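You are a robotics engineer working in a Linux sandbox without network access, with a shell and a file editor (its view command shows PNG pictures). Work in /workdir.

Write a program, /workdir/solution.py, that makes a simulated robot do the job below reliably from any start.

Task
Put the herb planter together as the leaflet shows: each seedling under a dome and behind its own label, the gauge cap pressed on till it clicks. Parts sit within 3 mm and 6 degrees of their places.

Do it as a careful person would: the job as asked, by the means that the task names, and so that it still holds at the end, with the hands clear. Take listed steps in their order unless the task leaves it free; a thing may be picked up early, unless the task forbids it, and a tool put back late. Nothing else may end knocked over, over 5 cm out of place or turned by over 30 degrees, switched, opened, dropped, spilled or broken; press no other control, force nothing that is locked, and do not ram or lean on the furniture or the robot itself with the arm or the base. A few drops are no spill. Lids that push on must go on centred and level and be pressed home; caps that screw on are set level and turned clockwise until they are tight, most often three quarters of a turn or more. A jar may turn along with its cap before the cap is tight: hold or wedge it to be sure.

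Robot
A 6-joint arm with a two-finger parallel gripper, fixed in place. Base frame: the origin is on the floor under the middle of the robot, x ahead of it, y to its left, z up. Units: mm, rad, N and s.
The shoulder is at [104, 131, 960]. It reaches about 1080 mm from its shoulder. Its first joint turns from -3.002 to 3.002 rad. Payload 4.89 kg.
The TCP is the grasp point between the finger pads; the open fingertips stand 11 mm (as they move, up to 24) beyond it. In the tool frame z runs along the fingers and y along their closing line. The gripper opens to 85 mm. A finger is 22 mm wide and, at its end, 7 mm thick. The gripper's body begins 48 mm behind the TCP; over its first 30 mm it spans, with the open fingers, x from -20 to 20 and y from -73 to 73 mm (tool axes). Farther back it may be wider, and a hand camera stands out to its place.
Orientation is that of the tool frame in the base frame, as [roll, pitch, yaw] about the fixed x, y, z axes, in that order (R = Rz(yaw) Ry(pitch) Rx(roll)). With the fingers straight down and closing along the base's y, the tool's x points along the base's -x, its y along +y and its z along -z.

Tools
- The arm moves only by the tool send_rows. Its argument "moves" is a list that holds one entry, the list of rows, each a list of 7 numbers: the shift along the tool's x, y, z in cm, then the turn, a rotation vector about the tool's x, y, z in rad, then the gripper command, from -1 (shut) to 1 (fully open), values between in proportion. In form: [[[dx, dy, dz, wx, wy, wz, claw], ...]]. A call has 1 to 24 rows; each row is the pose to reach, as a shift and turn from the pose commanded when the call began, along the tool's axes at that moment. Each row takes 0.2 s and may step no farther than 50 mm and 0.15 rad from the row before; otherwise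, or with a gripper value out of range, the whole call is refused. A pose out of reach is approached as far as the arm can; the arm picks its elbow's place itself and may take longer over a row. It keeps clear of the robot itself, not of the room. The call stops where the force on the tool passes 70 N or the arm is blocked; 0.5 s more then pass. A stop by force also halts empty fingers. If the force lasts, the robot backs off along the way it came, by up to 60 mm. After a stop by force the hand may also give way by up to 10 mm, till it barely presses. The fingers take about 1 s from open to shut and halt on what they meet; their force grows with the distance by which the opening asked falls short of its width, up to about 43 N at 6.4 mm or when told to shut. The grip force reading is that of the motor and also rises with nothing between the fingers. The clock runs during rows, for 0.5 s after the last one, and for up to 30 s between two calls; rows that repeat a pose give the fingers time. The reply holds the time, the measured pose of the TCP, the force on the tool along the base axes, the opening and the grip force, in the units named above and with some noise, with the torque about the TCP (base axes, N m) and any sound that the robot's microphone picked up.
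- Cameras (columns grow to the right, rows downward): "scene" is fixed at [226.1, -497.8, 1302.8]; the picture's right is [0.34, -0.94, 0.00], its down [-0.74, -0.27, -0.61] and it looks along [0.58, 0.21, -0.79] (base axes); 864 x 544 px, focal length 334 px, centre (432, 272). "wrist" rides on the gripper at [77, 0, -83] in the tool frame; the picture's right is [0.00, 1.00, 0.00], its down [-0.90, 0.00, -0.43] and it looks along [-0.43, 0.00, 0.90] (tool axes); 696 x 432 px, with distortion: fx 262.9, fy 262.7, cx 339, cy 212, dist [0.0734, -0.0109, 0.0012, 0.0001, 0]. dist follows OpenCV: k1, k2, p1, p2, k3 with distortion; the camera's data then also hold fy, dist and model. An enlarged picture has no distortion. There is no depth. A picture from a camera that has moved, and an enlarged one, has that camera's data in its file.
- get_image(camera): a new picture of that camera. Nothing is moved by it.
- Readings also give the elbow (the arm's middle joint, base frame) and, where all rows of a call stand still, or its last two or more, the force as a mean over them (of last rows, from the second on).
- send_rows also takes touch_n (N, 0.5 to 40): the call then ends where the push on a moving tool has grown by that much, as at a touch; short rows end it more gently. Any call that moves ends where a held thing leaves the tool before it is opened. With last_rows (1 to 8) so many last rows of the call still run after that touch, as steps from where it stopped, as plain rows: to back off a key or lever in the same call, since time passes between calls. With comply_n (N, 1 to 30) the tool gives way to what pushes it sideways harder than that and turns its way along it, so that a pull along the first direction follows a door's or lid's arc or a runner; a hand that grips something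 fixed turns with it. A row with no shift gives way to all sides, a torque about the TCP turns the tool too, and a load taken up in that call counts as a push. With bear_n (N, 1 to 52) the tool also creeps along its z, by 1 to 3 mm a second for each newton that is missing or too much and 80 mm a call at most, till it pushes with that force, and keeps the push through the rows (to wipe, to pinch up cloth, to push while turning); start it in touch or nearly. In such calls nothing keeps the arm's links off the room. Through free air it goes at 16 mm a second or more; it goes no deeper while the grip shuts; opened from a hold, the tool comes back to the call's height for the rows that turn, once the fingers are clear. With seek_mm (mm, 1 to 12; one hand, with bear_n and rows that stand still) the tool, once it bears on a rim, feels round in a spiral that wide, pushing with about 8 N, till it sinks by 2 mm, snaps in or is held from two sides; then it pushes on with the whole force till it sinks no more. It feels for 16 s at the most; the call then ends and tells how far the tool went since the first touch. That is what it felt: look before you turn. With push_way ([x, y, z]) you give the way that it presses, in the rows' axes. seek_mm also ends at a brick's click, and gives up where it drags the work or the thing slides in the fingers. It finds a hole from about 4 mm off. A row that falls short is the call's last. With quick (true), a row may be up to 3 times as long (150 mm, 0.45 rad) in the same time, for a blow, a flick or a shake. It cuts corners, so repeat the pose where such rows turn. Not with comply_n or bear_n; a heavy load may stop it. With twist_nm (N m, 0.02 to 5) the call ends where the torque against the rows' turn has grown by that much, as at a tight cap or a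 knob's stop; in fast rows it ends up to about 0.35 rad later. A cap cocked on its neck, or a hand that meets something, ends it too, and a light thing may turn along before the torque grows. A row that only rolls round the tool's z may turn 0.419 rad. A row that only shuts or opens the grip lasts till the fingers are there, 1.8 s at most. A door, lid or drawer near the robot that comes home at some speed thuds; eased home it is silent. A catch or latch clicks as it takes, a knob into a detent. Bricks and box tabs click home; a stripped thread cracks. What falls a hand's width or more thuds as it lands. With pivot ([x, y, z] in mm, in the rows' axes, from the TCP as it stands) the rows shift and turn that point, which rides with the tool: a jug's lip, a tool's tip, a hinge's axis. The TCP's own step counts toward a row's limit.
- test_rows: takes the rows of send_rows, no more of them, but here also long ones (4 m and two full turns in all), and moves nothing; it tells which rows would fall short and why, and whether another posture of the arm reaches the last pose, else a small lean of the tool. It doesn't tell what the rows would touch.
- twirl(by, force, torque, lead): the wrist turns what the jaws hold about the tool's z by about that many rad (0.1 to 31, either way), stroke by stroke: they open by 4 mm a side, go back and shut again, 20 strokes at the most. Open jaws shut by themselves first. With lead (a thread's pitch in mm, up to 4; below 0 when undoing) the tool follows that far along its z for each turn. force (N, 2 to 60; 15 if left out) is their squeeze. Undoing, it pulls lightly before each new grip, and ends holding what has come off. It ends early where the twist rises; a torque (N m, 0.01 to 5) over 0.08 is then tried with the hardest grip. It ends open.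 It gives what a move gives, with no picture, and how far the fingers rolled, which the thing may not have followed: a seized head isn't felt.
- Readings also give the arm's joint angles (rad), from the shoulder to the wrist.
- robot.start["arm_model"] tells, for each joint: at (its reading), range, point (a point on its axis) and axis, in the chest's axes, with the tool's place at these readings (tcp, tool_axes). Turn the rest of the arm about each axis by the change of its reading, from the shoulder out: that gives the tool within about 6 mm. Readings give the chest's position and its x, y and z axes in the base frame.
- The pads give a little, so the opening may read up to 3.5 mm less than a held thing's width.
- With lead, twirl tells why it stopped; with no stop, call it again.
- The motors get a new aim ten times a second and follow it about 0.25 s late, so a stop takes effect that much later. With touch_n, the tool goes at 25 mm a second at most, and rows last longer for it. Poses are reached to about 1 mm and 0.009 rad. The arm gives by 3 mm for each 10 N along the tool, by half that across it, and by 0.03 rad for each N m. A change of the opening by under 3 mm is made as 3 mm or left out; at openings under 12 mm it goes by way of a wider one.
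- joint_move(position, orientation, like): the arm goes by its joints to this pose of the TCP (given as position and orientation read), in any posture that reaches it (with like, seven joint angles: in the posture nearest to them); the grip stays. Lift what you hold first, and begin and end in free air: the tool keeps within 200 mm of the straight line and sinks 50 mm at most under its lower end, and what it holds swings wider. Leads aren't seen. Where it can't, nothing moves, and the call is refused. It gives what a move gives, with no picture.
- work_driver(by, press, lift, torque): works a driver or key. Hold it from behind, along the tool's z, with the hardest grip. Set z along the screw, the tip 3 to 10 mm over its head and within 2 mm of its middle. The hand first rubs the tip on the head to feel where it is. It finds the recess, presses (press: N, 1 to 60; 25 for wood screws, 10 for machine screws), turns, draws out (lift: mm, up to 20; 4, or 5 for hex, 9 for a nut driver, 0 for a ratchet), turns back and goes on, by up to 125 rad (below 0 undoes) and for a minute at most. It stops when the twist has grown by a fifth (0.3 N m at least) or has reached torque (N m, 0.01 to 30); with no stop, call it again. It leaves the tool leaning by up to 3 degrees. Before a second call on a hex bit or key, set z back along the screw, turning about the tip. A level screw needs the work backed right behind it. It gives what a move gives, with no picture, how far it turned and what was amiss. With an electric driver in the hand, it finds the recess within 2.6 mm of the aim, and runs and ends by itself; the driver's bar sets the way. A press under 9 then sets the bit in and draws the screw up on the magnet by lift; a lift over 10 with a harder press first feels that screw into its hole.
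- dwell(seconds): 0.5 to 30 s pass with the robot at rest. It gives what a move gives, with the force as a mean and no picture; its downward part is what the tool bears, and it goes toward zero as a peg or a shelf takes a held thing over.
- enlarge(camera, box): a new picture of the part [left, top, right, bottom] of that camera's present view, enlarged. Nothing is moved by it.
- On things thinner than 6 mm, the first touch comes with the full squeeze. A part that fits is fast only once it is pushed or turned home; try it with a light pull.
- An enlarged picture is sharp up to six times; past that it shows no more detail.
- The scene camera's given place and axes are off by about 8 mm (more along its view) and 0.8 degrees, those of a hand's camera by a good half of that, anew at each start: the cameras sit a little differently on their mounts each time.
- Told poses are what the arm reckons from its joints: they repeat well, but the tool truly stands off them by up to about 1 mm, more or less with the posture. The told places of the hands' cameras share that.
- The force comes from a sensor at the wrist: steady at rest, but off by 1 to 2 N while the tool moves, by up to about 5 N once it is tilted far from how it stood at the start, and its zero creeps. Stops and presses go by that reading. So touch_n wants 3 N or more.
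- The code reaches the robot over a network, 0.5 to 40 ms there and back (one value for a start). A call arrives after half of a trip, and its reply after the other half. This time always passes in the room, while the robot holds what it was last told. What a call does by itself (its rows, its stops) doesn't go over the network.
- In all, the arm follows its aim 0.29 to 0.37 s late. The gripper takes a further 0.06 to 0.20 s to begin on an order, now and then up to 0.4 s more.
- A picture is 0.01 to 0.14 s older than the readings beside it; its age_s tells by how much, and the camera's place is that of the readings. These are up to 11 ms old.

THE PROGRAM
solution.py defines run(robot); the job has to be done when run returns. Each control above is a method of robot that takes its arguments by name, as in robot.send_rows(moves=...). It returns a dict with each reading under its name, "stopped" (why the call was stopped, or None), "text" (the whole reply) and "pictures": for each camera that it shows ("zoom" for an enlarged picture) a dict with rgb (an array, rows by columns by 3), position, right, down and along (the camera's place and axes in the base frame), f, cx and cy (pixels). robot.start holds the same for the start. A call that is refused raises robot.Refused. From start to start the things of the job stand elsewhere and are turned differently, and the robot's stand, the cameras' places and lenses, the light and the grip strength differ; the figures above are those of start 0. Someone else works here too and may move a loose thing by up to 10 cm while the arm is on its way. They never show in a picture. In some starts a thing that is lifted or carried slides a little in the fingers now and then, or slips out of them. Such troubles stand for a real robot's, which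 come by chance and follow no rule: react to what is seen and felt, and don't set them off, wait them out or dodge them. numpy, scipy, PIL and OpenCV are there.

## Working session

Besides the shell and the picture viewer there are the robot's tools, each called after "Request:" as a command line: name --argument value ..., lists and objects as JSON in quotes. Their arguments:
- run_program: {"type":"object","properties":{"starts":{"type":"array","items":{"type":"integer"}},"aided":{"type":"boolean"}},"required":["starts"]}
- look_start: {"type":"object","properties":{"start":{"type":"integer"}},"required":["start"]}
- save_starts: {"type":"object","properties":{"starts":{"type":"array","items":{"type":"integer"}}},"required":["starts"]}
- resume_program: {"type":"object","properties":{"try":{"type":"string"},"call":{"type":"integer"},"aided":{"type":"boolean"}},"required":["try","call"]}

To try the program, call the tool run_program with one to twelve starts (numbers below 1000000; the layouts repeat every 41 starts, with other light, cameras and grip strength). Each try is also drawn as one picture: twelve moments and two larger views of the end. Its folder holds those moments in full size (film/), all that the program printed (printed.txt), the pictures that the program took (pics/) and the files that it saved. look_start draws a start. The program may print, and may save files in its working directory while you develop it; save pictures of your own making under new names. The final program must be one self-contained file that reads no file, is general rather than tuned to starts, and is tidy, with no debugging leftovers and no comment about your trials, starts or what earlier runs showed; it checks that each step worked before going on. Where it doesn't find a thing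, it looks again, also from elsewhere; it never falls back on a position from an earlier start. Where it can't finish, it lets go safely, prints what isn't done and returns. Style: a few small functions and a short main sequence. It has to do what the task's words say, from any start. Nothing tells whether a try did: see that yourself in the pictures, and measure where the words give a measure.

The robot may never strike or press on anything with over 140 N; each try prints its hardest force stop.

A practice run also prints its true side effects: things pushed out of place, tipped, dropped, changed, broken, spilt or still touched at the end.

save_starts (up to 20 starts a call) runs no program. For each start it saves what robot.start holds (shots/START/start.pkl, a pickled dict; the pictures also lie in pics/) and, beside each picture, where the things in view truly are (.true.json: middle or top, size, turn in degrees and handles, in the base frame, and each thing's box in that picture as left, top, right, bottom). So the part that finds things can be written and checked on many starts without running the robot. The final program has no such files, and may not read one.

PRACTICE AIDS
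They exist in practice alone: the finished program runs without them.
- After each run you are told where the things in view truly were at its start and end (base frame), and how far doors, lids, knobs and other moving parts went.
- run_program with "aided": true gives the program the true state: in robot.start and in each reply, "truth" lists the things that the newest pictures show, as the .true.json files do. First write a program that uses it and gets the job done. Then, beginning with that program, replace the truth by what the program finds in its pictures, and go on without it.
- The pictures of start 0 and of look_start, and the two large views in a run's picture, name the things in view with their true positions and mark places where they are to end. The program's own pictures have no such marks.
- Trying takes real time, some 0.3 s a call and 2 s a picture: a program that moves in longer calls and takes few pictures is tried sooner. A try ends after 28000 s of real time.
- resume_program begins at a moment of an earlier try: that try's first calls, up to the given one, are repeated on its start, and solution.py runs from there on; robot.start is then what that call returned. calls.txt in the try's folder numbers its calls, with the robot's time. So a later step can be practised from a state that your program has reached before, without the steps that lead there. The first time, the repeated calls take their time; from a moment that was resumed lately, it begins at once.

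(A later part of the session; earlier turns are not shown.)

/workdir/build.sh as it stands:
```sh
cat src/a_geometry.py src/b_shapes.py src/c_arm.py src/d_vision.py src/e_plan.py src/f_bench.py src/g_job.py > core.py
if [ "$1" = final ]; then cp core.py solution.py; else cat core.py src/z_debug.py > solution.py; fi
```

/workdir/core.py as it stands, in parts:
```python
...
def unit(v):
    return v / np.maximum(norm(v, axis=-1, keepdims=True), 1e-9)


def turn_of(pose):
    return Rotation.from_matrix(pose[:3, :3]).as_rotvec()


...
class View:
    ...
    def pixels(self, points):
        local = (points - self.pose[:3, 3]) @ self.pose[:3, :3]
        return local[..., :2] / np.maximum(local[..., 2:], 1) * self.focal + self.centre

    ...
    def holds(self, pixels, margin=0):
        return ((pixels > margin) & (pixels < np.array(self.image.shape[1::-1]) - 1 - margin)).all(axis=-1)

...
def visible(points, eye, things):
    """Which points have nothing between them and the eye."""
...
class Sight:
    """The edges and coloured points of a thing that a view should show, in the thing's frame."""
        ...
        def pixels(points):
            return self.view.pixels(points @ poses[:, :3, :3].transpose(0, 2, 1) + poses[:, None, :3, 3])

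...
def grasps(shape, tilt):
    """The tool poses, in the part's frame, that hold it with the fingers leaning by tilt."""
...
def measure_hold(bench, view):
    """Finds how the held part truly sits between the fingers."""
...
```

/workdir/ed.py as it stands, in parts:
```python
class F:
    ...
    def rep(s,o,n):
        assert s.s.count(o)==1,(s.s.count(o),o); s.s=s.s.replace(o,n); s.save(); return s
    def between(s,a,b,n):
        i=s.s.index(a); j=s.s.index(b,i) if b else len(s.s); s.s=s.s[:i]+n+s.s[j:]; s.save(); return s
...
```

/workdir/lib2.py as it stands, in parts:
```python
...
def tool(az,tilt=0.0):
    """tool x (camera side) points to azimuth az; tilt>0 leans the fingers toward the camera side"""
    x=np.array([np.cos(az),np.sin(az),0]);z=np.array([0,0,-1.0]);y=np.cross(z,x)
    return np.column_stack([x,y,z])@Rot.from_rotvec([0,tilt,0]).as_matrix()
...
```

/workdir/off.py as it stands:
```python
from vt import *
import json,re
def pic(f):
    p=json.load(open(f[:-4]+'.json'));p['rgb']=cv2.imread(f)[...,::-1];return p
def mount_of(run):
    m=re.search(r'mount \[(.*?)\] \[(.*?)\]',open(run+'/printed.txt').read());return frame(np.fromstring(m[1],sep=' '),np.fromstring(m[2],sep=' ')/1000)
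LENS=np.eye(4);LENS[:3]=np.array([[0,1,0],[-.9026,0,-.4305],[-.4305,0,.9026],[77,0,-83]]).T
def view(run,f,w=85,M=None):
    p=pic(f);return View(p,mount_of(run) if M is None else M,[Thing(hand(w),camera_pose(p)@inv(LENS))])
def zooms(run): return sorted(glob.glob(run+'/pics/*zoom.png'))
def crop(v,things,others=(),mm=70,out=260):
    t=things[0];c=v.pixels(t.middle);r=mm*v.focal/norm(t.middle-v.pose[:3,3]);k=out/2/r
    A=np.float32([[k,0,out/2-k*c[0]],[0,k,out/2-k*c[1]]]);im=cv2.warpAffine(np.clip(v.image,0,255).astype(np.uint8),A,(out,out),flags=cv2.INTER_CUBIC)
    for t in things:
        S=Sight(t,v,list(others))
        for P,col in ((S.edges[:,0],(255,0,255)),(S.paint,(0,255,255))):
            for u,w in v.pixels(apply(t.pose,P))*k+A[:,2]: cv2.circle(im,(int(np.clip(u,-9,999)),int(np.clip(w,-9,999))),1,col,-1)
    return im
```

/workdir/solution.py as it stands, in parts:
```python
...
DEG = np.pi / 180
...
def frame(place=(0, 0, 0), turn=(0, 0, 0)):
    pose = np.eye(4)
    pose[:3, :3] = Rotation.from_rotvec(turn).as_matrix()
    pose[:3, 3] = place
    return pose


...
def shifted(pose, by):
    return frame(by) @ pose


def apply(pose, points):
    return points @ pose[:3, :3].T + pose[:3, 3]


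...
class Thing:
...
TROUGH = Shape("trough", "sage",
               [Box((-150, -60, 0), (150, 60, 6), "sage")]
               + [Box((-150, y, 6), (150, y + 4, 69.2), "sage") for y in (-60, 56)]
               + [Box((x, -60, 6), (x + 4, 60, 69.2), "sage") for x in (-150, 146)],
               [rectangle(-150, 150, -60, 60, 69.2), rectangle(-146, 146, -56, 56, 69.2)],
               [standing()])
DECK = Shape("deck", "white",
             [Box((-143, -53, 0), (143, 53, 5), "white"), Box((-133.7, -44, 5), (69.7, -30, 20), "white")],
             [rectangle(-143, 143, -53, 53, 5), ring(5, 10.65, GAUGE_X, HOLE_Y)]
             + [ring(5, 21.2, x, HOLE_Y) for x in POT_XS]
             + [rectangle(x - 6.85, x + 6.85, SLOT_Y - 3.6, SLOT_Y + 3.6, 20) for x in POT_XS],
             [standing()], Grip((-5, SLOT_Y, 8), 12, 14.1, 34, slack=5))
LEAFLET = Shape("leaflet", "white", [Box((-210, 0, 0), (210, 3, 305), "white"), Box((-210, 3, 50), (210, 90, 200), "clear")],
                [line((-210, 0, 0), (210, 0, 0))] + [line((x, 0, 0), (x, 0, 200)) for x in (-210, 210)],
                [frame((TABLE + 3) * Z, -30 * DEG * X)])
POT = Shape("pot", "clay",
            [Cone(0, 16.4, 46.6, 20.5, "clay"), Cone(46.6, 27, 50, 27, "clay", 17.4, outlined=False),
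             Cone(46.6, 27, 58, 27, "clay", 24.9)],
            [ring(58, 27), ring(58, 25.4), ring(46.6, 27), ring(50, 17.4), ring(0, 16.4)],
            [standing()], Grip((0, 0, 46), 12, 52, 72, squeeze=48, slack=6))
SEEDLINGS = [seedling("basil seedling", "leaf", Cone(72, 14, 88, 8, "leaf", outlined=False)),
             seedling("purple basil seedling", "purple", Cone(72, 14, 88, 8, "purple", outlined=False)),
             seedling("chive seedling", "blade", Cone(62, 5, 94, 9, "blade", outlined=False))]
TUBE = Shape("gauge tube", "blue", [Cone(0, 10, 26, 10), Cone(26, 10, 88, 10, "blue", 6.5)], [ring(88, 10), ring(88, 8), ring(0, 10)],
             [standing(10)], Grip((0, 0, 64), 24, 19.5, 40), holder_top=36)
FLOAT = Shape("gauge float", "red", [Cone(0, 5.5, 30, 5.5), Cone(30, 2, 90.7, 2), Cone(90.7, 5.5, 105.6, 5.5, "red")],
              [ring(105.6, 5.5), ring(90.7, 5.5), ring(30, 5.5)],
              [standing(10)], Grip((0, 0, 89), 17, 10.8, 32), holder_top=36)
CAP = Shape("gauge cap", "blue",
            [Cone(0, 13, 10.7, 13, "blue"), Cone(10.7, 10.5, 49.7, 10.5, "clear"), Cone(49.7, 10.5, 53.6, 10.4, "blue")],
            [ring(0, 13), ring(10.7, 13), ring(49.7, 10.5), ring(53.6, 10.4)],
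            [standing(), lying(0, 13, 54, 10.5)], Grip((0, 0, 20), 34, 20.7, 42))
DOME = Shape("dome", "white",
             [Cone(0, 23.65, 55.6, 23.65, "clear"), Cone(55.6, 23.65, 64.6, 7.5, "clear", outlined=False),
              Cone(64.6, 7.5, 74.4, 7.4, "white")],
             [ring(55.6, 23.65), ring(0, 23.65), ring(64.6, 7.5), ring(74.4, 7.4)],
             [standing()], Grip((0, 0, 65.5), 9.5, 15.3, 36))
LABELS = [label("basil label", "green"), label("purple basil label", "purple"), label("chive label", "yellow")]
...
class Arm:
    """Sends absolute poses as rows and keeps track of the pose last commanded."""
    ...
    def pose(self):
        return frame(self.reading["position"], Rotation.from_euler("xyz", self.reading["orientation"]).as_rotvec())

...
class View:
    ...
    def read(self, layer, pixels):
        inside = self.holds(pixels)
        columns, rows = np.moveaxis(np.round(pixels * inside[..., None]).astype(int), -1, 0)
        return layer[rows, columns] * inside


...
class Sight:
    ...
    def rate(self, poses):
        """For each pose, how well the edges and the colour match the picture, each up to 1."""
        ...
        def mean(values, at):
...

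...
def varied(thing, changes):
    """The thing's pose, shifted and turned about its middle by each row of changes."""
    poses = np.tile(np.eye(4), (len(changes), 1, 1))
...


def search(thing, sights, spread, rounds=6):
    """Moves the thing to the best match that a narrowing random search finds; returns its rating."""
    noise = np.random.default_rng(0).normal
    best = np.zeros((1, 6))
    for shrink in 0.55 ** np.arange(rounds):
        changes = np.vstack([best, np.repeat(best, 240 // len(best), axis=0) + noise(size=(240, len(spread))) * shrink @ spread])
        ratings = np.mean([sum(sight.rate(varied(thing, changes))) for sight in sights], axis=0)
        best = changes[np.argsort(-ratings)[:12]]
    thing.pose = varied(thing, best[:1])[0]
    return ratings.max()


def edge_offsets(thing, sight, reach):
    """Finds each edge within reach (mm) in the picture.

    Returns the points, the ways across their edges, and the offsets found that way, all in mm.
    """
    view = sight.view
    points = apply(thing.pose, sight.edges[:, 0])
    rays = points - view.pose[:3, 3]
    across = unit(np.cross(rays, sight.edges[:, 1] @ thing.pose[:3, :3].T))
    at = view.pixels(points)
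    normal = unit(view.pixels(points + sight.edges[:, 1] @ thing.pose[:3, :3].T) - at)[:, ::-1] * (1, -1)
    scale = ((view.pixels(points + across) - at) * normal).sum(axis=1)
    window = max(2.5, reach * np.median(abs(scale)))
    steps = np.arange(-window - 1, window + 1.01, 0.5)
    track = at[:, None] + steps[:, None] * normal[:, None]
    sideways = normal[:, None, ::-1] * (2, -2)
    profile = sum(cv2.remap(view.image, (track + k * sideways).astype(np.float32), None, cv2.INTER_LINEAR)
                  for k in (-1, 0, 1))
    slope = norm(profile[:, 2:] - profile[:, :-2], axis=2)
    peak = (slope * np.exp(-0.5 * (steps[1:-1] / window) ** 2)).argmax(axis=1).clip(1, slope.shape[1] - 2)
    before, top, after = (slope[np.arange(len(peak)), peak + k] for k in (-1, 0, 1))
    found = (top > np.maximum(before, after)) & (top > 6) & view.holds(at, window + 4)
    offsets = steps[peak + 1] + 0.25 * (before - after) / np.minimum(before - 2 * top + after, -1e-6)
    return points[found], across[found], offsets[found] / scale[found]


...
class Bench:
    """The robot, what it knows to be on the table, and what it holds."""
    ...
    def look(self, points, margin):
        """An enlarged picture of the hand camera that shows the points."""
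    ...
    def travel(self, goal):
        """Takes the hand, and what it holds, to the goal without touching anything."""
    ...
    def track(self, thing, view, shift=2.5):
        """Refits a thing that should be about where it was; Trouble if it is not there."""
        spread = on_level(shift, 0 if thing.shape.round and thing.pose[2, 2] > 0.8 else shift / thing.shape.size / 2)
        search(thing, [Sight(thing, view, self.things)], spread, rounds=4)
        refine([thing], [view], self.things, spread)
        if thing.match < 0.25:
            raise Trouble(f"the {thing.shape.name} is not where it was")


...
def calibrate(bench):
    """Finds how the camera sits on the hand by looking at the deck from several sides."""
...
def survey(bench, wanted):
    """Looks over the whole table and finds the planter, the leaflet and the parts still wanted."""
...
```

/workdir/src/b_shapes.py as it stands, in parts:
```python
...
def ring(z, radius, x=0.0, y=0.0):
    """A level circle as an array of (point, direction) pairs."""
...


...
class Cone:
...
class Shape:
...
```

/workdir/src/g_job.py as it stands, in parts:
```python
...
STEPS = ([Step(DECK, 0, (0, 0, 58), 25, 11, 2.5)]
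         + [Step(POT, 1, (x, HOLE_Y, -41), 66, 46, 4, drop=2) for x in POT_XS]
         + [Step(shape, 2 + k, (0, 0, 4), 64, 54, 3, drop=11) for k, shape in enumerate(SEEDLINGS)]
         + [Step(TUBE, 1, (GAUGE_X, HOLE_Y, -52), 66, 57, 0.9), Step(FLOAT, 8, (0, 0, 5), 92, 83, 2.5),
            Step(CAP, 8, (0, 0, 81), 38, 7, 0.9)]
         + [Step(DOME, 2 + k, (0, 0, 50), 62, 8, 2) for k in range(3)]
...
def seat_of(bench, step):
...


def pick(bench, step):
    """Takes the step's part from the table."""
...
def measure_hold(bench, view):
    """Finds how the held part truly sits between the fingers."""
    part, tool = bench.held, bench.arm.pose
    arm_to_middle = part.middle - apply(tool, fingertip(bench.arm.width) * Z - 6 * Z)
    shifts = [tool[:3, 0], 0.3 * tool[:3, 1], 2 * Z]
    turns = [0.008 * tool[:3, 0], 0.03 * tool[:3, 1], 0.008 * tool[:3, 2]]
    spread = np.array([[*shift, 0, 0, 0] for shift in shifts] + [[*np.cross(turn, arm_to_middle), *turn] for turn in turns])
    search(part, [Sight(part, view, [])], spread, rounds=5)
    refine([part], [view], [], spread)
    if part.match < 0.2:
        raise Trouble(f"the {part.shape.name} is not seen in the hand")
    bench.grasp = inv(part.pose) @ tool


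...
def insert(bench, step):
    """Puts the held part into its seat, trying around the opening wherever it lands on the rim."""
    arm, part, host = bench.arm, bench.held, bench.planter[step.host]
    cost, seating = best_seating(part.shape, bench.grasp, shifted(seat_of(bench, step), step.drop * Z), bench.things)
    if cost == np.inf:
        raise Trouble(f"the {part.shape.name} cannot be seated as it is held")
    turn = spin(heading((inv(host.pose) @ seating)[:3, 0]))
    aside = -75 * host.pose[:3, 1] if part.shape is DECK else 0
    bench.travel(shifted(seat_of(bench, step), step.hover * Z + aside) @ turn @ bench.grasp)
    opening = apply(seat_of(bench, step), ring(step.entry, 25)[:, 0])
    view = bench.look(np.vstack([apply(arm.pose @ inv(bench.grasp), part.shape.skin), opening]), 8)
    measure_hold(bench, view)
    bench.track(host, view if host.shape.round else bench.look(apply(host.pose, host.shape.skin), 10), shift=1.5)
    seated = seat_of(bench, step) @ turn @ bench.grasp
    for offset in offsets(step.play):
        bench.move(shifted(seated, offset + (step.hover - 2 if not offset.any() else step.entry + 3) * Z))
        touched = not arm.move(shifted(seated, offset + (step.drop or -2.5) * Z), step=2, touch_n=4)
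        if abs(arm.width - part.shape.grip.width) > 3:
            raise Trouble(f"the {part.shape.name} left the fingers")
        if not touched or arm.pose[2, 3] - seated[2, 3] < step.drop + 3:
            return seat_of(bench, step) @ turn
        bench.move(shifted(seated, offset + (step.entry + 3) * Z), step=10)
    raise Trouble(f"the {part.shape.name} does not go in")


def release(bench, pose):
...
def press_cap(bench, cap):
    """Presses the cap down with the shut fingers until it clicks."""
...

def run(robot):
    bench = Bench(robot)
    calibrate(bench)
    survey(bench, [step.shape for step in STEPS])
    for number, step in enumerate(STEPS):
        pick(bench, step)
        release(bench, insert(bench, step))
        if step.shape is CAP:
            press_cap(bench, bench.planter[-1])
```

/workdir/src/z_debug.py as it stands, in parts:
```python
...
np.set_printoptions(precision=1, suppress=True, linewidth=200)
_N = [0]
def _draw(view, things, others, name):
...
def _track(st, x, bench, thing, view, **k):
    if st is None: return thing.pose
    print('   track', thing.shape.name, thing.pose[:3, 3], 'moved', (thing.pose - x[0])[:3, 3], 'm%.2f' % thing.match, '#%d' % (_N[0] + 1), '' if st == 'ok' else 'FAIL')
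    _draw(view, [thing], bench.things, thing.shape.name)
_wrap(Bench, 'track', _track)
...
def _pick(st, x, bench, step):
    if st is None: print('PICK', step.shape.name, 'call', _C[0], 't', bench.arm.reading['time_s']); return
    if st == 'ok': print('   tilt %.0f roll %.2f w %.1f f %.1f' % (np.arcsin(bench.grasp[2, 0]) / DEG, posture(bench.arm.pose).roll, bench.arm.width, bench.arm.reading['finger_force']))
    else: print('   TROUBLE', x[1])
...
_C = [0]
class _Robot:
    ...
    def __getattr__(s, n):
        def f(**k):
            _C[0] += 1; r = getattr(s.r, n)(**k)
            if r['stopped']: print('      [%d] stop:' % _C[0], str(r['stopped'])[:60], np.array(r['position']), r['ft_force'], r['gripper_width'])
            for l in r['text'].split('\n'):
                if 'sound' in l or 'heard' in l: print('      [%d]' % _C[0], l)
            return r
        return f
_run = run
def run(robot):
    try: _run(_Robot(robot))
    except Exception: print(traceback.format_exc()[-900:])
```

```bash
cd /workdir && cat ed.py && cat > p1.py <<'E'
from ed import F
F('d_vision').between('def search(','def edge_offsets','''def search(thing, sights, spread, rounds=6, caution=0.0):
    """Moves the thing to the best match that a narrowing random search finds; returns its rating."""
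    noise = np.random.default_rng(0).normal
    best = np.zeros((1, len(spread)))
    for shrink in 0.55 ** np.arange(rounds):
        tries = np.vstack([best, np.repeat(best, 240 // len(best), axis=0) + shrink * noise(size=(240, len(spread)))])
        edges, colour = np.mean([sight.rate(varied(thing, tries @ spread)) for sight in sights], axis=0)
        ratings = edges + np.minimum(colour, 0.4) + 0.15 * colour - caution * norm(tries, axis=1)
        best = tries[np.argsort(-ratings)[:12]]
    thing.pose = varied(thing, best[:1] @ spread)[0]
    return ratings.max()


''')
F('f_bench').rep("spread, rounds=4)","spread, rounds=4, caution=0.04)")
F('g_job').rep("spread, rounds=5)","spread, rounds=5, caution=0.04)")
F('g_job').rep('''    aside = -75 * host.pose[:3, 1] if part.shape is DECK else 0
    bench.travel(shifted(seat_of(bench, step), step.hover * Z + aside) @ turn @ bench.grasp)
''','''    if part.shape is DECK:
        bench.travel(seat_of(bench, step) @ frame((0, 75, 150), 30 * DEG * X) @ bench.grasp)
        bench.track(host, bench.look(apply(host.pose, host.shape.skin), 10), shift=1.5)
    bench.travel(shifted(seat_of(bench, step), step.hover * Z) @ turn @ bench.grasp)
''').rep('''    bench.track(host, view if host.shape.round else bench.look(apply(host.pose, host.shape.skin), 10), shift=1.5)
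''','''    if part.shape is not DECK:
        bench.track(host, view if host.shape.round else bench.look(apply(host.pose, host.shape.skin), 10), shift=1.5)
''')
F('g_job').between('def run(robot):',None,'''def assemble(bench):
    for step in STEPS[len(bench.planter) - 1:]:
        pick(bench, step)
        release(bench, insert(bench, step))
        if step.shape is CAP:
            press_cap(bench, bench.planter[-1])


def run(robot):
    bench = Bench(robot)
    calibrate(bench)
    survey(bench, [step.shape for step in STEPS])
    assemble(bench)
''') if False else None
E
python p1.py; python - <<'E'
s=open('/workdir/src/g_job.py').read()
s=s[:s.index('def run(robot):')]+'''def assemble(bench):
    for step in STEPS[len(bench.planter) - 1:]:
        pick(bench, step)
        release(bench, insert(bench, step))
        if step.shape is CAP:
            press_cap(bench, bench.planter[-1])


def run(robot):
    bench = Bench(robot)
    calibrate(bench)
    survey(bench, [step.shape for step in STEPS])
    assemble(bench)
'''
open('/workdir/src/g_job.py','w').write(s)
s=open('/workdir/src/z_debug.py').read()
s=s.replace("""    if st is None: print('PICK', step.shape.name, 'call', _C[0], 't', bench.arm.reading['time_s']); return
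""","""    if st is None:
        print('PICK', step.shape.name, 'call', _C[0], 't', bench.arm.reading['time_s']); _save(bench); return
""")
s=s.replace("_run = run\n",'''_SH = {v.name: v for v in [TROUGH, DECK, LEAFLET, POT, TUBE, FLOAT, CAP, DOME] + SEEDLINGS + LABELS}
def _save(bench):
    L = lambda ts: [(t.shape.name, t.pose.tolist(), float(t.match)) for t in ts]
    open('state_%d.txt' % _C[0], 'w').write(repr(dict(call=_C[0], mount=bench.mount.tolist(), lens=bench.lens.tolist(), planter=L(bench.planter), fixtures=L(bench.fixtures), loose=L(bench.loose), aim=bench.arm.aim.tolist(), opening=float(bench.arm.opening),
        camera={k: np.array(bench.camera[k]).tolist() for k in ('dist', 'f', 'cx', 'cy')})))
def _load(robot, S):
    b = Bench.__new__(Bench); b.robot, b.arm = robot, Arm(robot); b.camera = dict(S['camera'], rgb=np.zeros((432, 696, 3))); b.lens, b.mount = np.array(S['lens']), np.array(S['mount'])
    L = lambda ts: [Thing(_SH[n], np.array(p), m) for n, p, m in ts]
    b.planter, b.fixtures, b.loose = L(S['planter']), L(S['fixtures']), L(S['loose']); b.held = b.grasp = None; b.arm.aim, b.arm.opening = np.array(S['aim']), S['opening']; _C[0] = S['call']
    return b
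_STATE = None
_run = run
''').replace("    try: _run(_Robot(robot))","    try: _run(_Robot(robot)) if _STATE is None else assemble(_load(_Robot(robot), _STATE))")
s=s.replace("""            for l in r['text']""","""            if r.get('truth'): _T[:] = r['truth']
            for l in r['text']""").replace("_N = [0]","_N = [0]; _T = []\ndef _true(t):\n    c = [np.array(o['middle']) - t.middle for o in _T if 'middle' in o and t.shape.name.split()[-1] in o.get('name', '')]\n    return 'ERR %s' % -min(c, key=norm) if c else ''")
s=s.replace("""'' if st == 'ok' else 'FAIL')
    _draw(view, [thing]""","""'' if st == 'ok' else 'FAIL', _true(thing))
    _draw(view, [thing]""").replace("""'' if st == 'ok' else 'FAIL')
    _draw(view, [bench.held]""","""'' if st == 'ok' else 'FAIL', _true(bench.held))
    _draw(view, [bench.held]""")
s=s.replace("str(r['stopped'])[:60]","str(r['stopped']).replace('the force on the tool changed by as much', 'touch').replace('stopped in ', '')[:40]")
open('/workdir/src/z_debug.py','w').write(s)
E
cat > res.sh <<'E'
sh build.sh; (echo -n "_STATE = "; cat runs/$1/state_$2.txt; echo) >> solution.py
E
sh build.sh; cat off2.py; head -c 600 shots/1/pics/000_scene.true.json
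```

```text
class F:
    def __init__(s,n): s.n='/workdir/src/'+n+'.py'; s.s=open(s.n).read()
    def rep(s,o,n):
        assert s.s.count(o)==1,(s.s.count(o),o); s.s=s.s.replace(o,n); s.save(); return s
    def between(s,a,b,n):
        i=s.s.index(a); j=s.s.index(b,i) if b else len(s.s); s.s=s.s[:i]+n+s.s[j:]; s.save(); return s
    def save(s): open(s.n,'w').write(s.s)
from off import *
import sys
run=sys.argv[1];s=int(run.split('start')[1])%41;T=json.load(open(f'shots/{s}/pics/000_scene.true.json'))['things']
V=[view(run,f) for f in zooms(run)[int(sys.argv[2]):int(sys.argv[2])+12]];known=[]
for name,shape in [('',TROUGH),('',LEAFLET),('planter deck',DECK),*NAMES.items()]:
    t0=time.time();F=find_all(shape,V,known,shape.rests);C=[t['centre'] for t in T if t['name']==name] or [F[0].middle]
    print('  %-22s'%shape.name,' '.join('%.2f/%.1f'%(t.match,min(norm((t.middle-c)[:2]) for c in C)) for t in F[:6]),' t=%.1f'%(time.time()-t0))
    if not name: known+=F[:1]
{"time_s": 0.0, "things": [{"name": "planter deck", "centre": [501.0, -230.0, 750.0], "size": [286.0, 106.0, 20.0], "yaw": -133.0, "tilt": 0, "foot_top_z": [740.0, 760.0], "box": [406, 206, 486, 329]}, {"name": "planter pot", "centre": [1098.0, -183.0, 769.0], "size": [54.0, 54.0, 58.0], "yaw": -127.0, "tilt": 0, "foot_top_z": [740.0, 798.0], "box": [637, 125, 665, 155]}, {"name": "basil seedling", "centre": [838.0, -71.0, 791.0], "size": [36.0, 34.0, 92.0], "yaw": -145.0, "tilt": 0, "foot_top_z": [745.0, 837.0], "box": [530, 127, 547, 156]}, {"name": "basil label", "centre": [419.0, -628.0, 7
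```

```bash
cd /workdir && python - <<'E'
from ed import F
F('z_debug').between('def _true(t):','def _draw','''def _true(t):
    c = [o for o in _T if 'centre' in o and t.shape.name.split()[-1] == o['name'].split()[-1]]
    if not c: return ''
    o = min(c, key=lambda o: norm(np.array(o['centre']) - t.middle))
    return 'ERR %s %.1f tilt %s' % ((t.middle - o['centre'])[:2], t.pose[2, 3] - o['foot_top_z'][0], o['tilt'])
''')
E
sh build.sh; cat > t1.py <<'E'
from off import *
R='runs/016_start1';np.set_printoptions(precision=2,suppress=True,linewidth=200)
class B: pass
ims=[]
for k,f in ((0,191),(1,211),(2,241)):
    v=view(R,f'{R}/pics/{f}_zoom.png',31);tool=v.blockers[0].pose
    g=grasps(SEEDLINGS[k],5*DEG)[0];b=B();b.arm=B();b.arm.pose=tool;b.arm.width=31;b.held=Thing(SEEDLINGS[k],tool@inv(g));p0=b.held.pose
    try: measure_hold(b,v)
    except Trouble as e: print(e)
    print((b.held.pose-p0)[:3,3]@tool[:3,:3],turn_of(b.held.pose@inv(p0))@tool[:3,:3]/DEG,b.held.match)
    ims.append(crop(v,[b.held],mm=45,out=420))
cv2.imwrite('tmp/a.png',np.hstack(ims)[...,::-1])
E
python t1.py; python off2.py runs/016_start1 7
```

```text
[-7.43 -0.16 -1.43] [-0.05 -5.66 -0.3 ] 0.4125777712745288
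[6.72 0.38 3.2 ] [-0.37  5.02 -0.21] 0.37980989890943967
[ 6.4   0.17 -0.18] [-0.1   5.48 -0.21] 0.3782952157968059
  trough                 0.82/0.0  t=12.8
  leaflet                0.85/0.0  t=2.5
  deck                   0.80/0.3  t=12.2
  pot                    0.77/1.3 0.72/0.5 0.71/1.2  t=4.9
  dome                   0.52/1.4 0.52/0.8 0.51/1.1  t=9.6
  gauge cap              0.66/0.4  t=13.5
  gauge tube             0.72/1.2 0.30/291.7 0.29/292.0  t=2.0
  gauge float            0.54/0.5  t=4.8
  basil seedling         0.54/0.8  t=1.0
  purple basil seedling  0.52/1.1  t=1.5
  chive seedling         0.51/1.4  t=4.0
  basil label            0.52/0.6 0.33/1013.6 0.32/1018.6 0.30/1025.9  t=8.8
  purple basil label     0.59/1.2  t=6.7
  chive label            0.51/0.8  t=4.7
```

View /workdir/tmp/a.png

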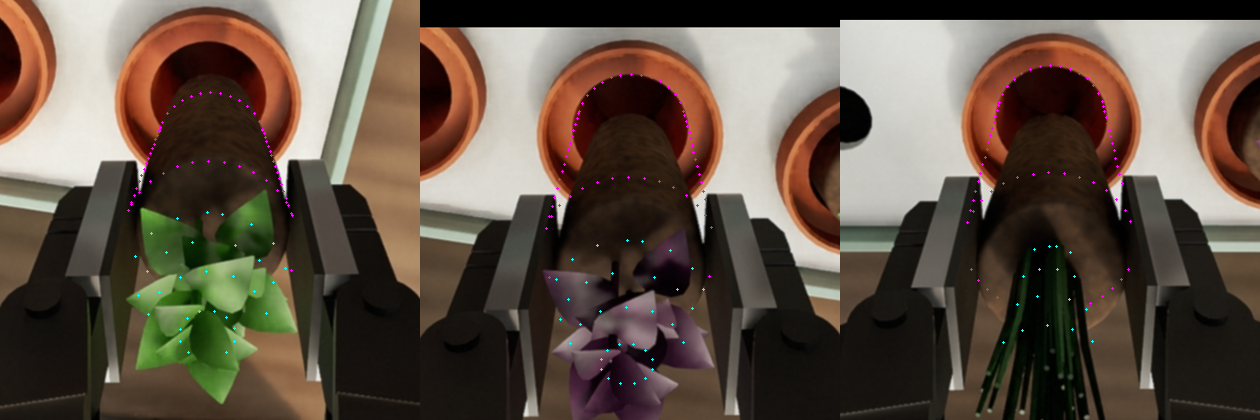

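```bash
cd /workdir && cat > t1.py <<'E'
from off import *
R='runs/016_start1';np.set_printoptions(precision=2,suppress=True,linewidth=200)
ims=[]
def sh(r0,r1,h): return Shape('s','leaf',[Cone(0,r0,h,r1),Cone(72,14,88,8,'leaf',outlined=False)],[ring(h,r1),ring(0,r0)],[])
for k,f in ((0,191),(1,211)):
    v=view(R,f'{R}/pics/{f}_zoom.png',31);tool=v.blockers[0].pose
    g=grasps(SEEDLINGS[k],5*DEG)[0];out=[]
    for r0 in np.arange(11,15,.5):
      for r1 in (16,16.5,17):
        t=Thing(sh(r0,r1,59.5),tool@inv(g));p0=t.pose;sp=np.diag([.7,.7,.7,.008,.008,0])
        S=Sight(t,v,[]);search(t,[S],sp,caution=.02);out.append((S.rate(t.pose[None])[0][0],r0,r1,(t.pose-p0)[:3,3]@tool[:3,:3],t))
    out.sort(key=lambda o:-o[0])
    for o in out[:4]: print(o[:4])
    ims.append(crop(v,[out[0][4]],mm=35,out=520))
cv2.imwrite('tmp/a.png',np.hstack(ims)[...,::-1])
E
python t1.py
```

```text
(np.float64(0.5954113767457873), np.float64(11.0), 16, array([ 1.64, -0.3 ,  0.18]))
(np.float64(0.5946102521667901), np.float64(11.5), 16, array([ 1.09, -0.13,  0.3 ]))
(np.float64(0.5802103457646774), np.float64(12.0), 16, array([ 0.26, -0.22,  0.93]))
(np.float64(0.560696219733583), np.float64(11.0), 16.5, array([ 1.71, -0.2 , -0.03]))
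(np.float64(0.5466082220931533), np.float64(11.5), 16, array([-0.39, -0.16, -0.2 ]))
(np.float64(0.5396273479322532), np.float64(11.0), 16, array([-0.17, -0.19,  0.11]))
(np.float64(0.5307381487962078), np.float64(11.0), 16.5, array([-0.49, -0.2 ,  1.08]))
(np.float64(0.5301467076257533), np.float64(12.0), 16, array([-1.45, -0.06, -0.78]))
```

View /workdir/tmp/a.png

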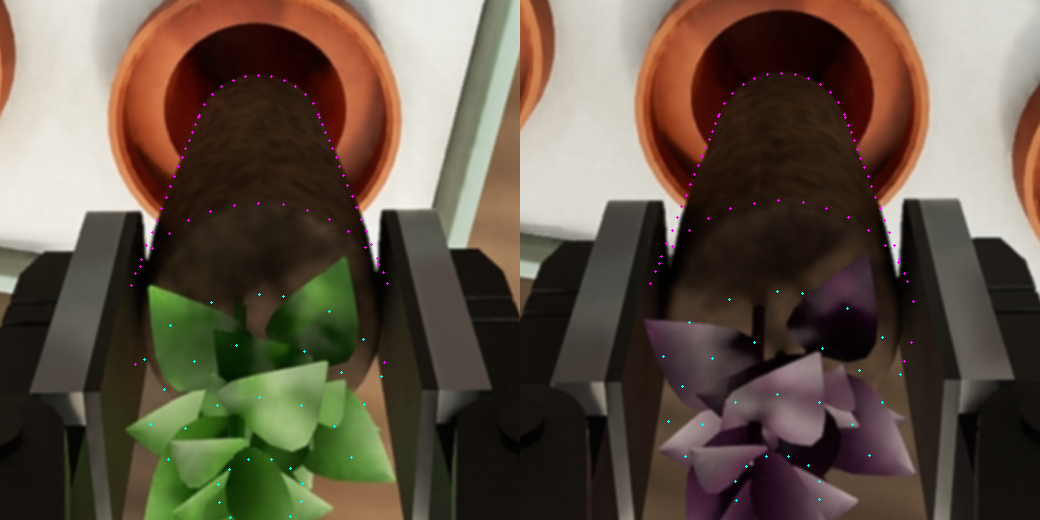

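```bash
cd /workdir && python - <<'E'
from ed import F
F('b_shapes').rep("[Cone(0, 14.8, 59.5, 16.5), crown], [ring(59.5, 16.5), ring(0, 14.8)]","[Cone(0, 11.6, 59.5, 16.2), crown], [ring(59.5, 16.2), ring(0, 11.6)]")
F('g_job').rep("64, 54, 3, drop=11","60, 46, 4, drop=11")
E
sh build.sh;  python off2.py runs/016_start1 7 | grep seedl
```

```text
  basil seedling           t=1.0
  purple basil seedling  0.47/0.8  t=1.6
  chive seedling         0.48/1.1  t=3.9
```

Request:
run_program --starts '[1,2,3]' --aided true

```text
start 1: the program ran to its end; ended at 198 s after 113 calls; force stops 0; side effects: none; picture: runs/017_start1/film.png
truly, at the start (base frame, mm): planter deck middle [501.0, -230.0, 750.0], turned -133.0 degrees; planter pot middle [1098.0, -183.0, 769.0], turned -127.0 degrees; basil seedling middle [838.0, -71.0, 791.0], turned -145.0 degrees; basil label middle [419.0, -628.0, 774.0], turned -121.0 degrees; seedling dome middle [448.0, -430.0, 777.0], turned -123.0 degrees; planter pot middle [677.0, -94.0, 769.0], turned 153.0 degrees; purple basil seedling middle [779.0, -112.0, 791.0], turned -145.0 degrees; purple basil label middle [497.0, -500.0, 774.0], turned -121.0 degrees; seedling dome middle [346.0, -487.0, 777.0], turned -133.0 degrees; planter pot middle [962.0, -140.0, 769.0], turned -19.0 degrees; chive seedling middle [898.0, -30.0, 794.0], turned -145.0 degrees; chive label middle [458.0, -564.0, 774.0], turned -121.0 degrees; seedling dome middle [284.0, -587.0, 777.0], turned 171.0 degrees; gauge tube middle [527.0, -559.0, 794.0], turned -121.0 degrees; gauge float middle [485.0, -627.0, 803.0], turned -121.0 degrees; gauge cap middle [331.0, -360.0, 767.0], turned -107.0 degrees
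truly, at the end (base frame, mm): planter deck middle [633.0, -321.0, 808.0], turned -135.0 degrees; planter pot middle [615.0, -360.0, 786.0], turned -110.0 degrees; basil seedling middle [838.0, -71.0, 791.0], turned -145.0 degrees; basil label middle [419.0, -628.0, 774.0], turned -121.0 degrees; seedling dome middle [448.0, -430.0, 777.0], turned -123.0 degrees; planter pot middle [717.0, -257.0, 786.0], turned 171.0 degrees; purple basil seedling middle [779.0, -112.0, 791.0], turned -145.0 degrees; purple basil label middle [497.0, -500.0, 774.0], turned -121.0 degrees; seedling dome middle [346.0, -487.0, 777.0], turned -133.0 degrees; planter pot middle [664.0, -308.0, 786.0], turned -14.0 degrees; chive seedling middle [898.0, -30.0, 794.0], turned -145.0 degrees; chive label middle [458.0, -564.0, 774.0], turned -121.0 degrees; seedling dome middle [284.0, -587.0, 777.0], turned 171.0 degrees; gauge tube middle [527.0, -559.0, 794.0], turned -121.0 degrees; gauge float middle [485.0, -627.0, 803.0], turned -121.0 degrees; gauge cap middle [331.0, -360.0, 767.0], turned -107.0 degrees
-0.3  0.7] 0.0 tilt 0
   track pot [676.7 -93.1 740. ] moved [0.  0.1 0. ] m0.71 #7  ERR [-0.2  0.9] 0.0 tilt 0
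   tilt 0 roll -0.02 w 52.1 f 17.3
  INSERT call 64
   hold foot(tool) [-2.   0.8  2.8] turn [ 0.1 -0.5  0.5] m0.69 w 52.1 #8  ERR [1.  0.6] -1.7 tilt 0
   track deck [ 632.8 -321.1  798. ] moved [ 0.2 -0.2  0. ] m0.77 #9  ERR [-0.2 -0.1] -0.0 tilt 0
   in at [-0.2 -0.4  2.7] seat [ 716.  -257.2  757. ] [0.0, -0.2, 0.0]
   track pot [ 716.  -256.6  757. ] moved [-0.   0.6  0. ] m0.75 #10  ERR [-1.   0.4] -0.0 tilt 0
PICK pot call 75 t 137.5
   track pot [ 961.3 -139.5  740. ] moved [ 0.3 -0.6  0. ] m0.77 #11  ERR [-0.7  0.5] 0.0 tilt 0
   track pot [ 961.2 -139.6  740. ] moved [-0.  -0.1  0. ] m0.73 #12  ERR [-0.7  0.4] 0.0 tilt 0
   tilt -5 roll 0.05 w 52.4 f 17.9
  INSERT call 83
   hold foot(tool) [-1.6  0.8  2.6] turn [-0.1 -0.6  0. ] m0.75 w 52.4 #13  ERR [0.8 0.3] -2.3 tilt 0
   track deck [ 632.4 -321.   798. ] moved [-0.4  0.2  0. ] m0.78 #14  ERR [-0.6  0. ] -0.0 tilt 0
   in at [0.4 0.5 2.4] seat [ 664.9 -308.1  757. ] [0.1, -0.1, -0.3]
   track pot [ 664.  -307.2  757. ] moved [-0.9  0.9  0. ] m0.75 #15  ERR [0.  0.8] -0.0 tilt 0
PICK pot call 94 t 167.3
   track pot [1097.7 -182.5  740. ] moved [ 0.5 -1.2  0. ] m0.76 #16  ERR [-0.2  0.5] 0.0 tilt 0
   track pot [1097.6 -182.1  740. ] moved [-0.1  0.4  0. ] m0.71 #17  ERR [-0.4  0.9] 0.0 tilt 0
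   tilt -40 roll 0.04 w 52.4 f 17.2
  INSERT call 102
   hold foot(tool) [0.8 0.5 1.4] turn [-0.2  0.2  0.3] m0.55 w 52.4 #18  ERR [-0.3  0.1] -0.8 tilt 0
   track deck [ 632.  -320.6  798. ] moved [-0.4  0.3  0. ] m0.72 #19  ERR [-1.   0.4] -0.0 tilt 0
   in at [ 0.4 -0.8  2.7] seat [ 613.9 -359.   757. ] [-0.6, 0.6, 0.6]
   track pot [ 614.2 -359.   757. ] moved [ 0.3 -0.   0. ] m0.77 #20  ERR [-0.7  1. ] -0.0 tilt 0
PICK basil seedling call 113 t 198.5
   TROUBLE the basil seedling was not found
Traceback (most recent call last):
  File "solution.py", line 1101, in run
    try: _run(_Robot(robot)) if _STATE is None else assemble(_load(_Robot(robot), _STATE))
         ~~~~^^^^^^^^^^^^^^^
  File "solution.py", line 1021, in run
    assemble(bench)
    ~~~~~~~~^^^^^^^
  File "solution.py", line 1011, in assemble
    pick(bench, step)
    ~~~~^^^^^^^^^^^^^
  File "solution.py", line 1043, in new
    try: r = old(*a, **k)
             ~~~^^^^^^^^^
  File "solution.py", line 915, in pick
    raise Trouble(f"the {step.shape.name} was not found")
<run_path>.Trouble: the basil seedling was not found

start 2: the program ran to its end; ended at 94 s after 46 calls; force stops 0; side effects: none; picture: runs/017_start2/film.png
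truly, at the start (base frame, mm): planter deck middle [650.0, -251.0, 750.0], turned -134.0 degrees; planter pot middle [789.0, -86.0, 769.0], turned 168.0 degrees; basil seedling middle [986.0, -186.0, 791.0], turned -143.0 degrees; basil label middle [539.0, -682.0, 774.0], turned -152.0 degrees; seedling dome middle [573.0, -489.0, 777.0], turned -136.0 degrees; planter pot middle [896.0, -30.0, 769.0], turned 40.0 degrees; purple basil seedling middle [929.0, -230.0, 791.0], turned -143.0 degrees; purple basil label middle [671.0, -611.0, 774.0], turned -152.0 degrees; seedling dome middle [473.0, -516.0, 777.0], turned -143.0 degrees; planter pot middle [1017.0, 46.0, 769.0], turned 119.0 degrees; chive seedling middle [1044.0, -143.0, 794.0], turned -143.0 degrees; chive label middle [605.0, -647.0, 774.0], turned -152.0 degrees; seedling dome middle [423.0, -600.0, 777.0], turned 15.0 degrees; gauge tube middle [667.0, -677.0, 794.0], turned -152.0 degrees; gauge float middle [596.0, -715.0, 803.0], turned -152.0 degrees; gauge cap middle [454.0, -418.0, 752.0], turned 120.0 degrees
truly, at the end (base frame, mm): planter deck middle [649.0, -250.0, 750.0], turned -134.0 degrees; planter pot middle [789.0, -86.0, 769.0], turned 168.0 degrees; basil seedling middle [986.0, -186.0, 791.0], turned -143.0 degrees; basil label middle [539.0, -682.0, 774.0], turned -152.0 degrees; seedling dome middle [573.0, -489.0, 777.0], turned -136.0 degrees; planter pot middle [896.0, -30.0, 769.0], turned 40.0 degrees; purple basil seedling middle [929.0, -230.0, 791.0], turned -143.0 degrees; purple basil label middle [671.0, -611.0, 774.0], turned -152.0 degrees; seedling dome middle [473.0, -516.0, 777.0], turned -143.0 degrees; planter pot middle [1017.0, 46.0, 769.0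], turned 119.0 degrees; chive seedling middle [1044.0, -143.0, 794.0], turned -143.0 degrees; chive label middle [605.0, -647.0, 774.0], turned -152.0 degrees; seedling dome middle [423.0, -600.0, 777.0], turned 15.0 degrees; gauge tube middle [667.0, -677.0, 794.0], turned -152.0 degrees; gauge float middle [596.0, -715.0, 803.0], turned -152.0 degrees; gauge cap middle [454.0, -418.0, 752.0], turned 120.0 degrees
survey 164s mount [-5.5 -4.5 -2.6] [ 6.3 -5.6 -1.4]
    trough [ 738.  -356.   774.6] -135  0.79
    leaflet [ 970.7 -505.5  852.6] -126  0.73
    deck [ 650.4 -250.1  750. ] -134  0.83
    gauge tube [ 666.4 -676.7  794. ] 0  0.76
    pot [895.9 -29.6 769. ] 0  0.74
    pot [789.1 -85.6 769. ] 0  0.73
    pot [1017.3   46.4  769. ] 0  0.70
    purple basil label [ 670.5 -610.7  774. ] -153  0.61
    basil label [ 537.9 -681.3  774. ] -152  0.61
    chive label [ 604.3 -645.8  774. ] -152  0.58
    gauge float [ 595.7 -714.1  802.8] 0  0.55
    dome [ 422.7 -598.9  777.2] 0  0.54
    chive seedling [1043.4 -142.6  792. ] 0  0.52
    purple basil seedling [ 927.5 -228.4  789. ] 0  0.51
    dome [ 473.  -515.5  777.2] 0  0.50
    dome [ 572.8 -488.6  777.2] 0  0.49
    gauge cap [ 454.2 -417.7  751.7] 20 lying 0.45
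    basil seedling [ 983.4 -181.3  789. ] 0  0.35
PICK deck call 38 t 52.4
   track deck [ 650.3 -250.3  740. ] moved [-0.1 -0.2  0. ] m0.77 #1  ERR [0.3 0.7] 0.0 tilt 0
   track deck [ 650.7 -249.7  740. ] moved [0.4 0.5 0. ] m0.79 #2  ERR [0.7 1.3] 0.0 tilt 0
      [46] stop: row 5: the held thing left the tool; the [ 627.3 -220.3  819.5] [-1.2, 0.5, 0.1] 0.0
   TROUBLE the arm did not get through (stopped in row 5: the held thing left the tool; the commanded pose is now the measured one)
run(_Robot(robot)) if _STATE is None else assemble(_load(_Robot(robot), _STATE))
         ~~~~^^^^^^^^^^^^^^^
  File "solution.py", line 1021, in run
    assemble(bench)
    ~~~~~~~~^^^^^^^
  File "solution.py", line 1011, in assemble
    pick(bench, step)
    ~~~~^^^^^^^^^^^^^
  File "solution.py", line 1043, in new
    try: r = old(*a, **k)
             ~~~^^^^^^^^^
  File "solution.py", line 933, in pick
    bench.rise(48)
    ~~~~~~~~~~^^^^
  File "solution.py", line 789, in rise
    self.move(raised(self.arm.aim, self.arm.aim[2, 3] + height), step=12)
    ~~~~~~~~~^^^^^^^^^^^^^^^^^^^^^^^^^^^^^^^^^^^^^^^^^^^^^^^^^^^^^^^^^^^^
  File "solution.py", line 786, in move
    raise Trouble(f"the arm did not get through ({self.arm.reading['stopped']})")
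<run_path>.Trouble: the arm did not get through (stopped in row 5: the held thing left the tool; the commanded pose is now the measured one)

start 3: the program ran to its end; ended at 88 s after 42 calls; force stops 0; side effects: none; picture: runs/017_start3/film.png
truly, at the start (base frame, mm): planter deck middle [636.0, -187.0, 750.0], turned -134.0 degrees; planter pot middle [823.0, -7.0, 769.0], turned 35.0 degrees; basil seedling middle [839.0, -190.0, 791.0], turned -138.0 degrees; basil label middle [365.0, -730.0, 774.0], turned -126.0 degrees; seedling dome middle [429.0, -405.0, 777.0], turned 111.0 degrees; planter pot middle [903.0, -272.0, 769.0], turned -33.0 degrees; purple basil seedling middle [786.0, -237.0, 791.0], turned -138.0 degrees; purple basil label middle [453.0, -609.0, 774.0], turned -126.0 degrees; seedling dome middle [376.0, -572.0, 777.0], turned 109.0 degrees; planter pot middle [679.0, -536.0, 769.0], turned -124.0 degrees; chive seedling middle [893.0, -142.0, 794.0], turned -138.0 degrees; chive label middle [409.0, -670.0, 774.0], turned -126.0 degrees; seedling dome middle [279.0, -508.0, 777.0], turned -100.0 degrees; gauge tube middle [478.0, -671.0, 794.0], turned -126.0 degrees; gauge float middle [430.0, -735.0, 803.0], turned -126.0 degrees; gauge cap middle [390.0, -466.0, 767.0], turned -157.0 degrees
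truly, at the end (base frame, mm): planter deck middle [561.0, -220.0, 750.0], turned -135.0 degrees; planter pot middle [823.0, -7.0, 769.0], turned 35.0 degrees; basil seedling middle [839.0, -190.0, 791.0], turned -138.0 degrees; basil label middle [365.0, -730.0, 774.0], turned -126.0 degrees; seedling dome middle [429.0, -405.0, 777.0], turned 111.0 degrees; planter pot middle [903.0, -272.0, 769.0], turned -33.0 degrees; purple basil seedling middle [786.0, -237.0, 791.0], turned -138.0 degrees; purple basil label middle [453.0, -609.0, 774.0], turned -126.0 degrees; seedling dome middle [376.0, -572.0, 777.0], turned 109.0 degrees; planter pot middle [679.0, -536.0, 769.0], turned -124.0 degrees; chive seedling middle [893.0, -142.0, 794.0], turned -138.0 degrees; chive label middle [409.0, -670.0, 774.0], turned -126.0 degrees; seedling dome middle [279.0, -508.0, 777.0], turned -100.0 degrees; gauge tube middle [478.0, -671.0, 794.0], turned -126.0 degrees; gauge float middle [430.0, -735.0, 803.0], turned -126.0 degrees; gauge cap middle [390.0, -466.0, 767.0], turned -157.0 degrees
survey 157s mount [1.8 0.8 2.3] [-2.8 -5.5  1. ]
    trough [ 633.4 -392.7  774.6] -135  0.84
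    leaflet [ 874.  -638.4  852.6] -140  0.66
    deck [ 637.6 -187.8  750. ] -134  0.81
    gauge tube [ 478.7 -671.4  794. ] 0  0.78
    pot [ 903.9 -273.2  769. ] 0  0.73
    pot [824.1  -7.6 769. ] 0  0.71
    pot [ 680.4 -536.9  769. ] 0  0.70
    gauge cap [ 390.8 -466.4  766.8] 0  0.67
    purple basil label [ 454.8 -610.1  774. ] -127  0.64
    chive label [ 409.8 -670.5  774. ] -125  0.60
    basil label [ 365.7 -730.8  774. ] -126  0.59
    dome [ 430.5 -405.8  777.2] 0  0.55
    gauge float [ 431.4 -736.1  802.8] 0  0.52
    dome [ 377.  -573.2  777.2] 0  0.52
    dome [ 280.  -508.5  777.2] 0  0.51
    chive seedling [ 894.7 -143.1  792. ] 0  0.50
    purple basil seedling [ 786.3 -237.5  789. ] 0  0.48
    basil seedling [ 840.  -190.1  789. ] 0  0.45
PICK deck call 38 t 52.3
   track deck [ 636.8 -188.   740. ] moved [-0.8 -0.2  0. ] m0.76 #1  ERR [ 0.8 -1. ] 0.0 tilt 0
   track deck [ 632.2 -187.3  740. ] moved [-4.6  0.7  0. ] m0.04 #2 FAIL ERR [71.2 32.7] 0.0 tilt 0
   TROUBLE the deck is not where it was
Traceback (most recent call last):
  File "solution.py", line 1101, in run
    try: _run(_Robot(robot)) if _STATE is None else assemble(_load(_Robot(robot), _STATE))
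         ~~~~^^^^^^^^^^^^^^^
  File "solution.py", line 1021, in run
    assemble(bench)
    ~~~~~~~~^^^^^^^
  File "solution.py", line 1011, in assemble
    pick(bench, step)
    ~~~~^^^^^^^^^^^^^
  File "solution.py", line 1043, in new
    try: r = old(*a, **k)
             ~~~^^^^^^^^^
  File "solution.py", line 924, in pick
    bench.track(part, bench.look(apply(part.pose, part.shape.skin), 10))
    ~~~~~~~~~~~^^^^^^^^^^^^^^^^^^^^^^^^^^^^^^^^^^^^^^^^^^^^^^^^^^^^^^^^^
  File "solution.py", line 1043, in new
    try: r = old(*a, **k)
             ~~~^^^^^^^^^
  File "solution.py", line 797, in track
    raise Trouble(f"the {thing.shape.name} is not where it was")
<run_path>.Trouble: the deck is not where it was
```

```bash
cd /workdir && cat > t1.py <<'E'
from off import *
R='runs/016_start1';np.set_printoptions(precision=2,suppress=True,linewidth=200)
D=[(view(R,f'{R}/pics/{f}_zoom.png',50),k,xy) for k,fs,xy in ((0,(180,182),(838.0,-70.2)),(1,(200,202),(778.3,-110.9)),(2,(230,232),(897.3,-29.2))) for f in fs]
D+=[(view(R,f,85),k,xy) for f in zooms(R)[14:19] for k,xy in enumerate(((838.0,-70.2),(778.3,-110.9),(897.3,-29.2)))]
zs=np.arange(0,34,1.);rs=np.arange(12,24,.5);M=np.zeros((len(zs),len(rs)));N=M*0
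for v,k,xy in D:
  t=Thing(SEEDLINGS[k],frame((*xy,745)))
  for i,z in enumerate(zs):
    for j,r in enumerate(rs):
        e=ring(z,r);p=apply(t.pose,e[:,0]);ok=visible(p,v.pose[:3,3],[t]+v.blockers)&v.holds(v.pixels(p))
        if z<10: ok&=(e[:,0,:2]@(v.pose[:2,3]-xy)>0)
        at=v.pixels(p[ok]);way=unit(v.pixels(p[ok]+e[ok,1])-at)@(1,-1j)
        M[i,j]+=-(v.read(v.edges,at)*way**2).real.sum();N[i,j]+=ok.sum()
M/=np.maximum(N,1)
for i,j in np.argwhere((M==maximum_filter(M,3))&(M>.15)): print(zs[i],rs[j],round(M[i,j],2))
ims=[crop(v,[Thing(SEEDLINGS[k],frame((*xy,745)))],mm=55,out=260) for v,k,xy in D[6:] if v.holds(v.pixels(np.array([*xy,780])),30)]
cv2.imwrite('tmp/a.png',np.hstack(ims[:6])[...,::-1])
E
python t1.py
```

```text
1.0 14.5 0.44
1.0 19.0 0.54
4.0 15.0 0.44
4.0 19.5 0.49
6.0 15.5 0.45
7.0 12.0 0.7
9.0 12.5 0.66
13.0 12.5 0.63
13.0 17.0 0.37
17.0 14.5 0.66
18.0 18.0 0.35
19.0 13.0 0.59
20.0 15.0 0.7
21.0 18.5 0.39
23.0 15.5 0.76
23.0 23.0 0.19
24.0 19.0 0.38
26.0 16.0 0.75
26.0 23.5 0.19
31.0 16.0 0.7Traceback (most recent call last):
  File "/workdir/t1.py", line 17, in <module>
    cv2.imwrite('tmp/a.png',np.hstack(ims[:6])[...,::-1])
                            ~~~~~~~~~^^^^^^^^^
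    return _nx.concatenate(arrs, 1, dtype=dtype, casting=casting)
           ~~~~~~~~~~~~~~~^^^^^^^^^^^^^^^^^^^^^^^^^^^^^^^^^^^^^^^
ValueError: need at least one array to concatenate
```

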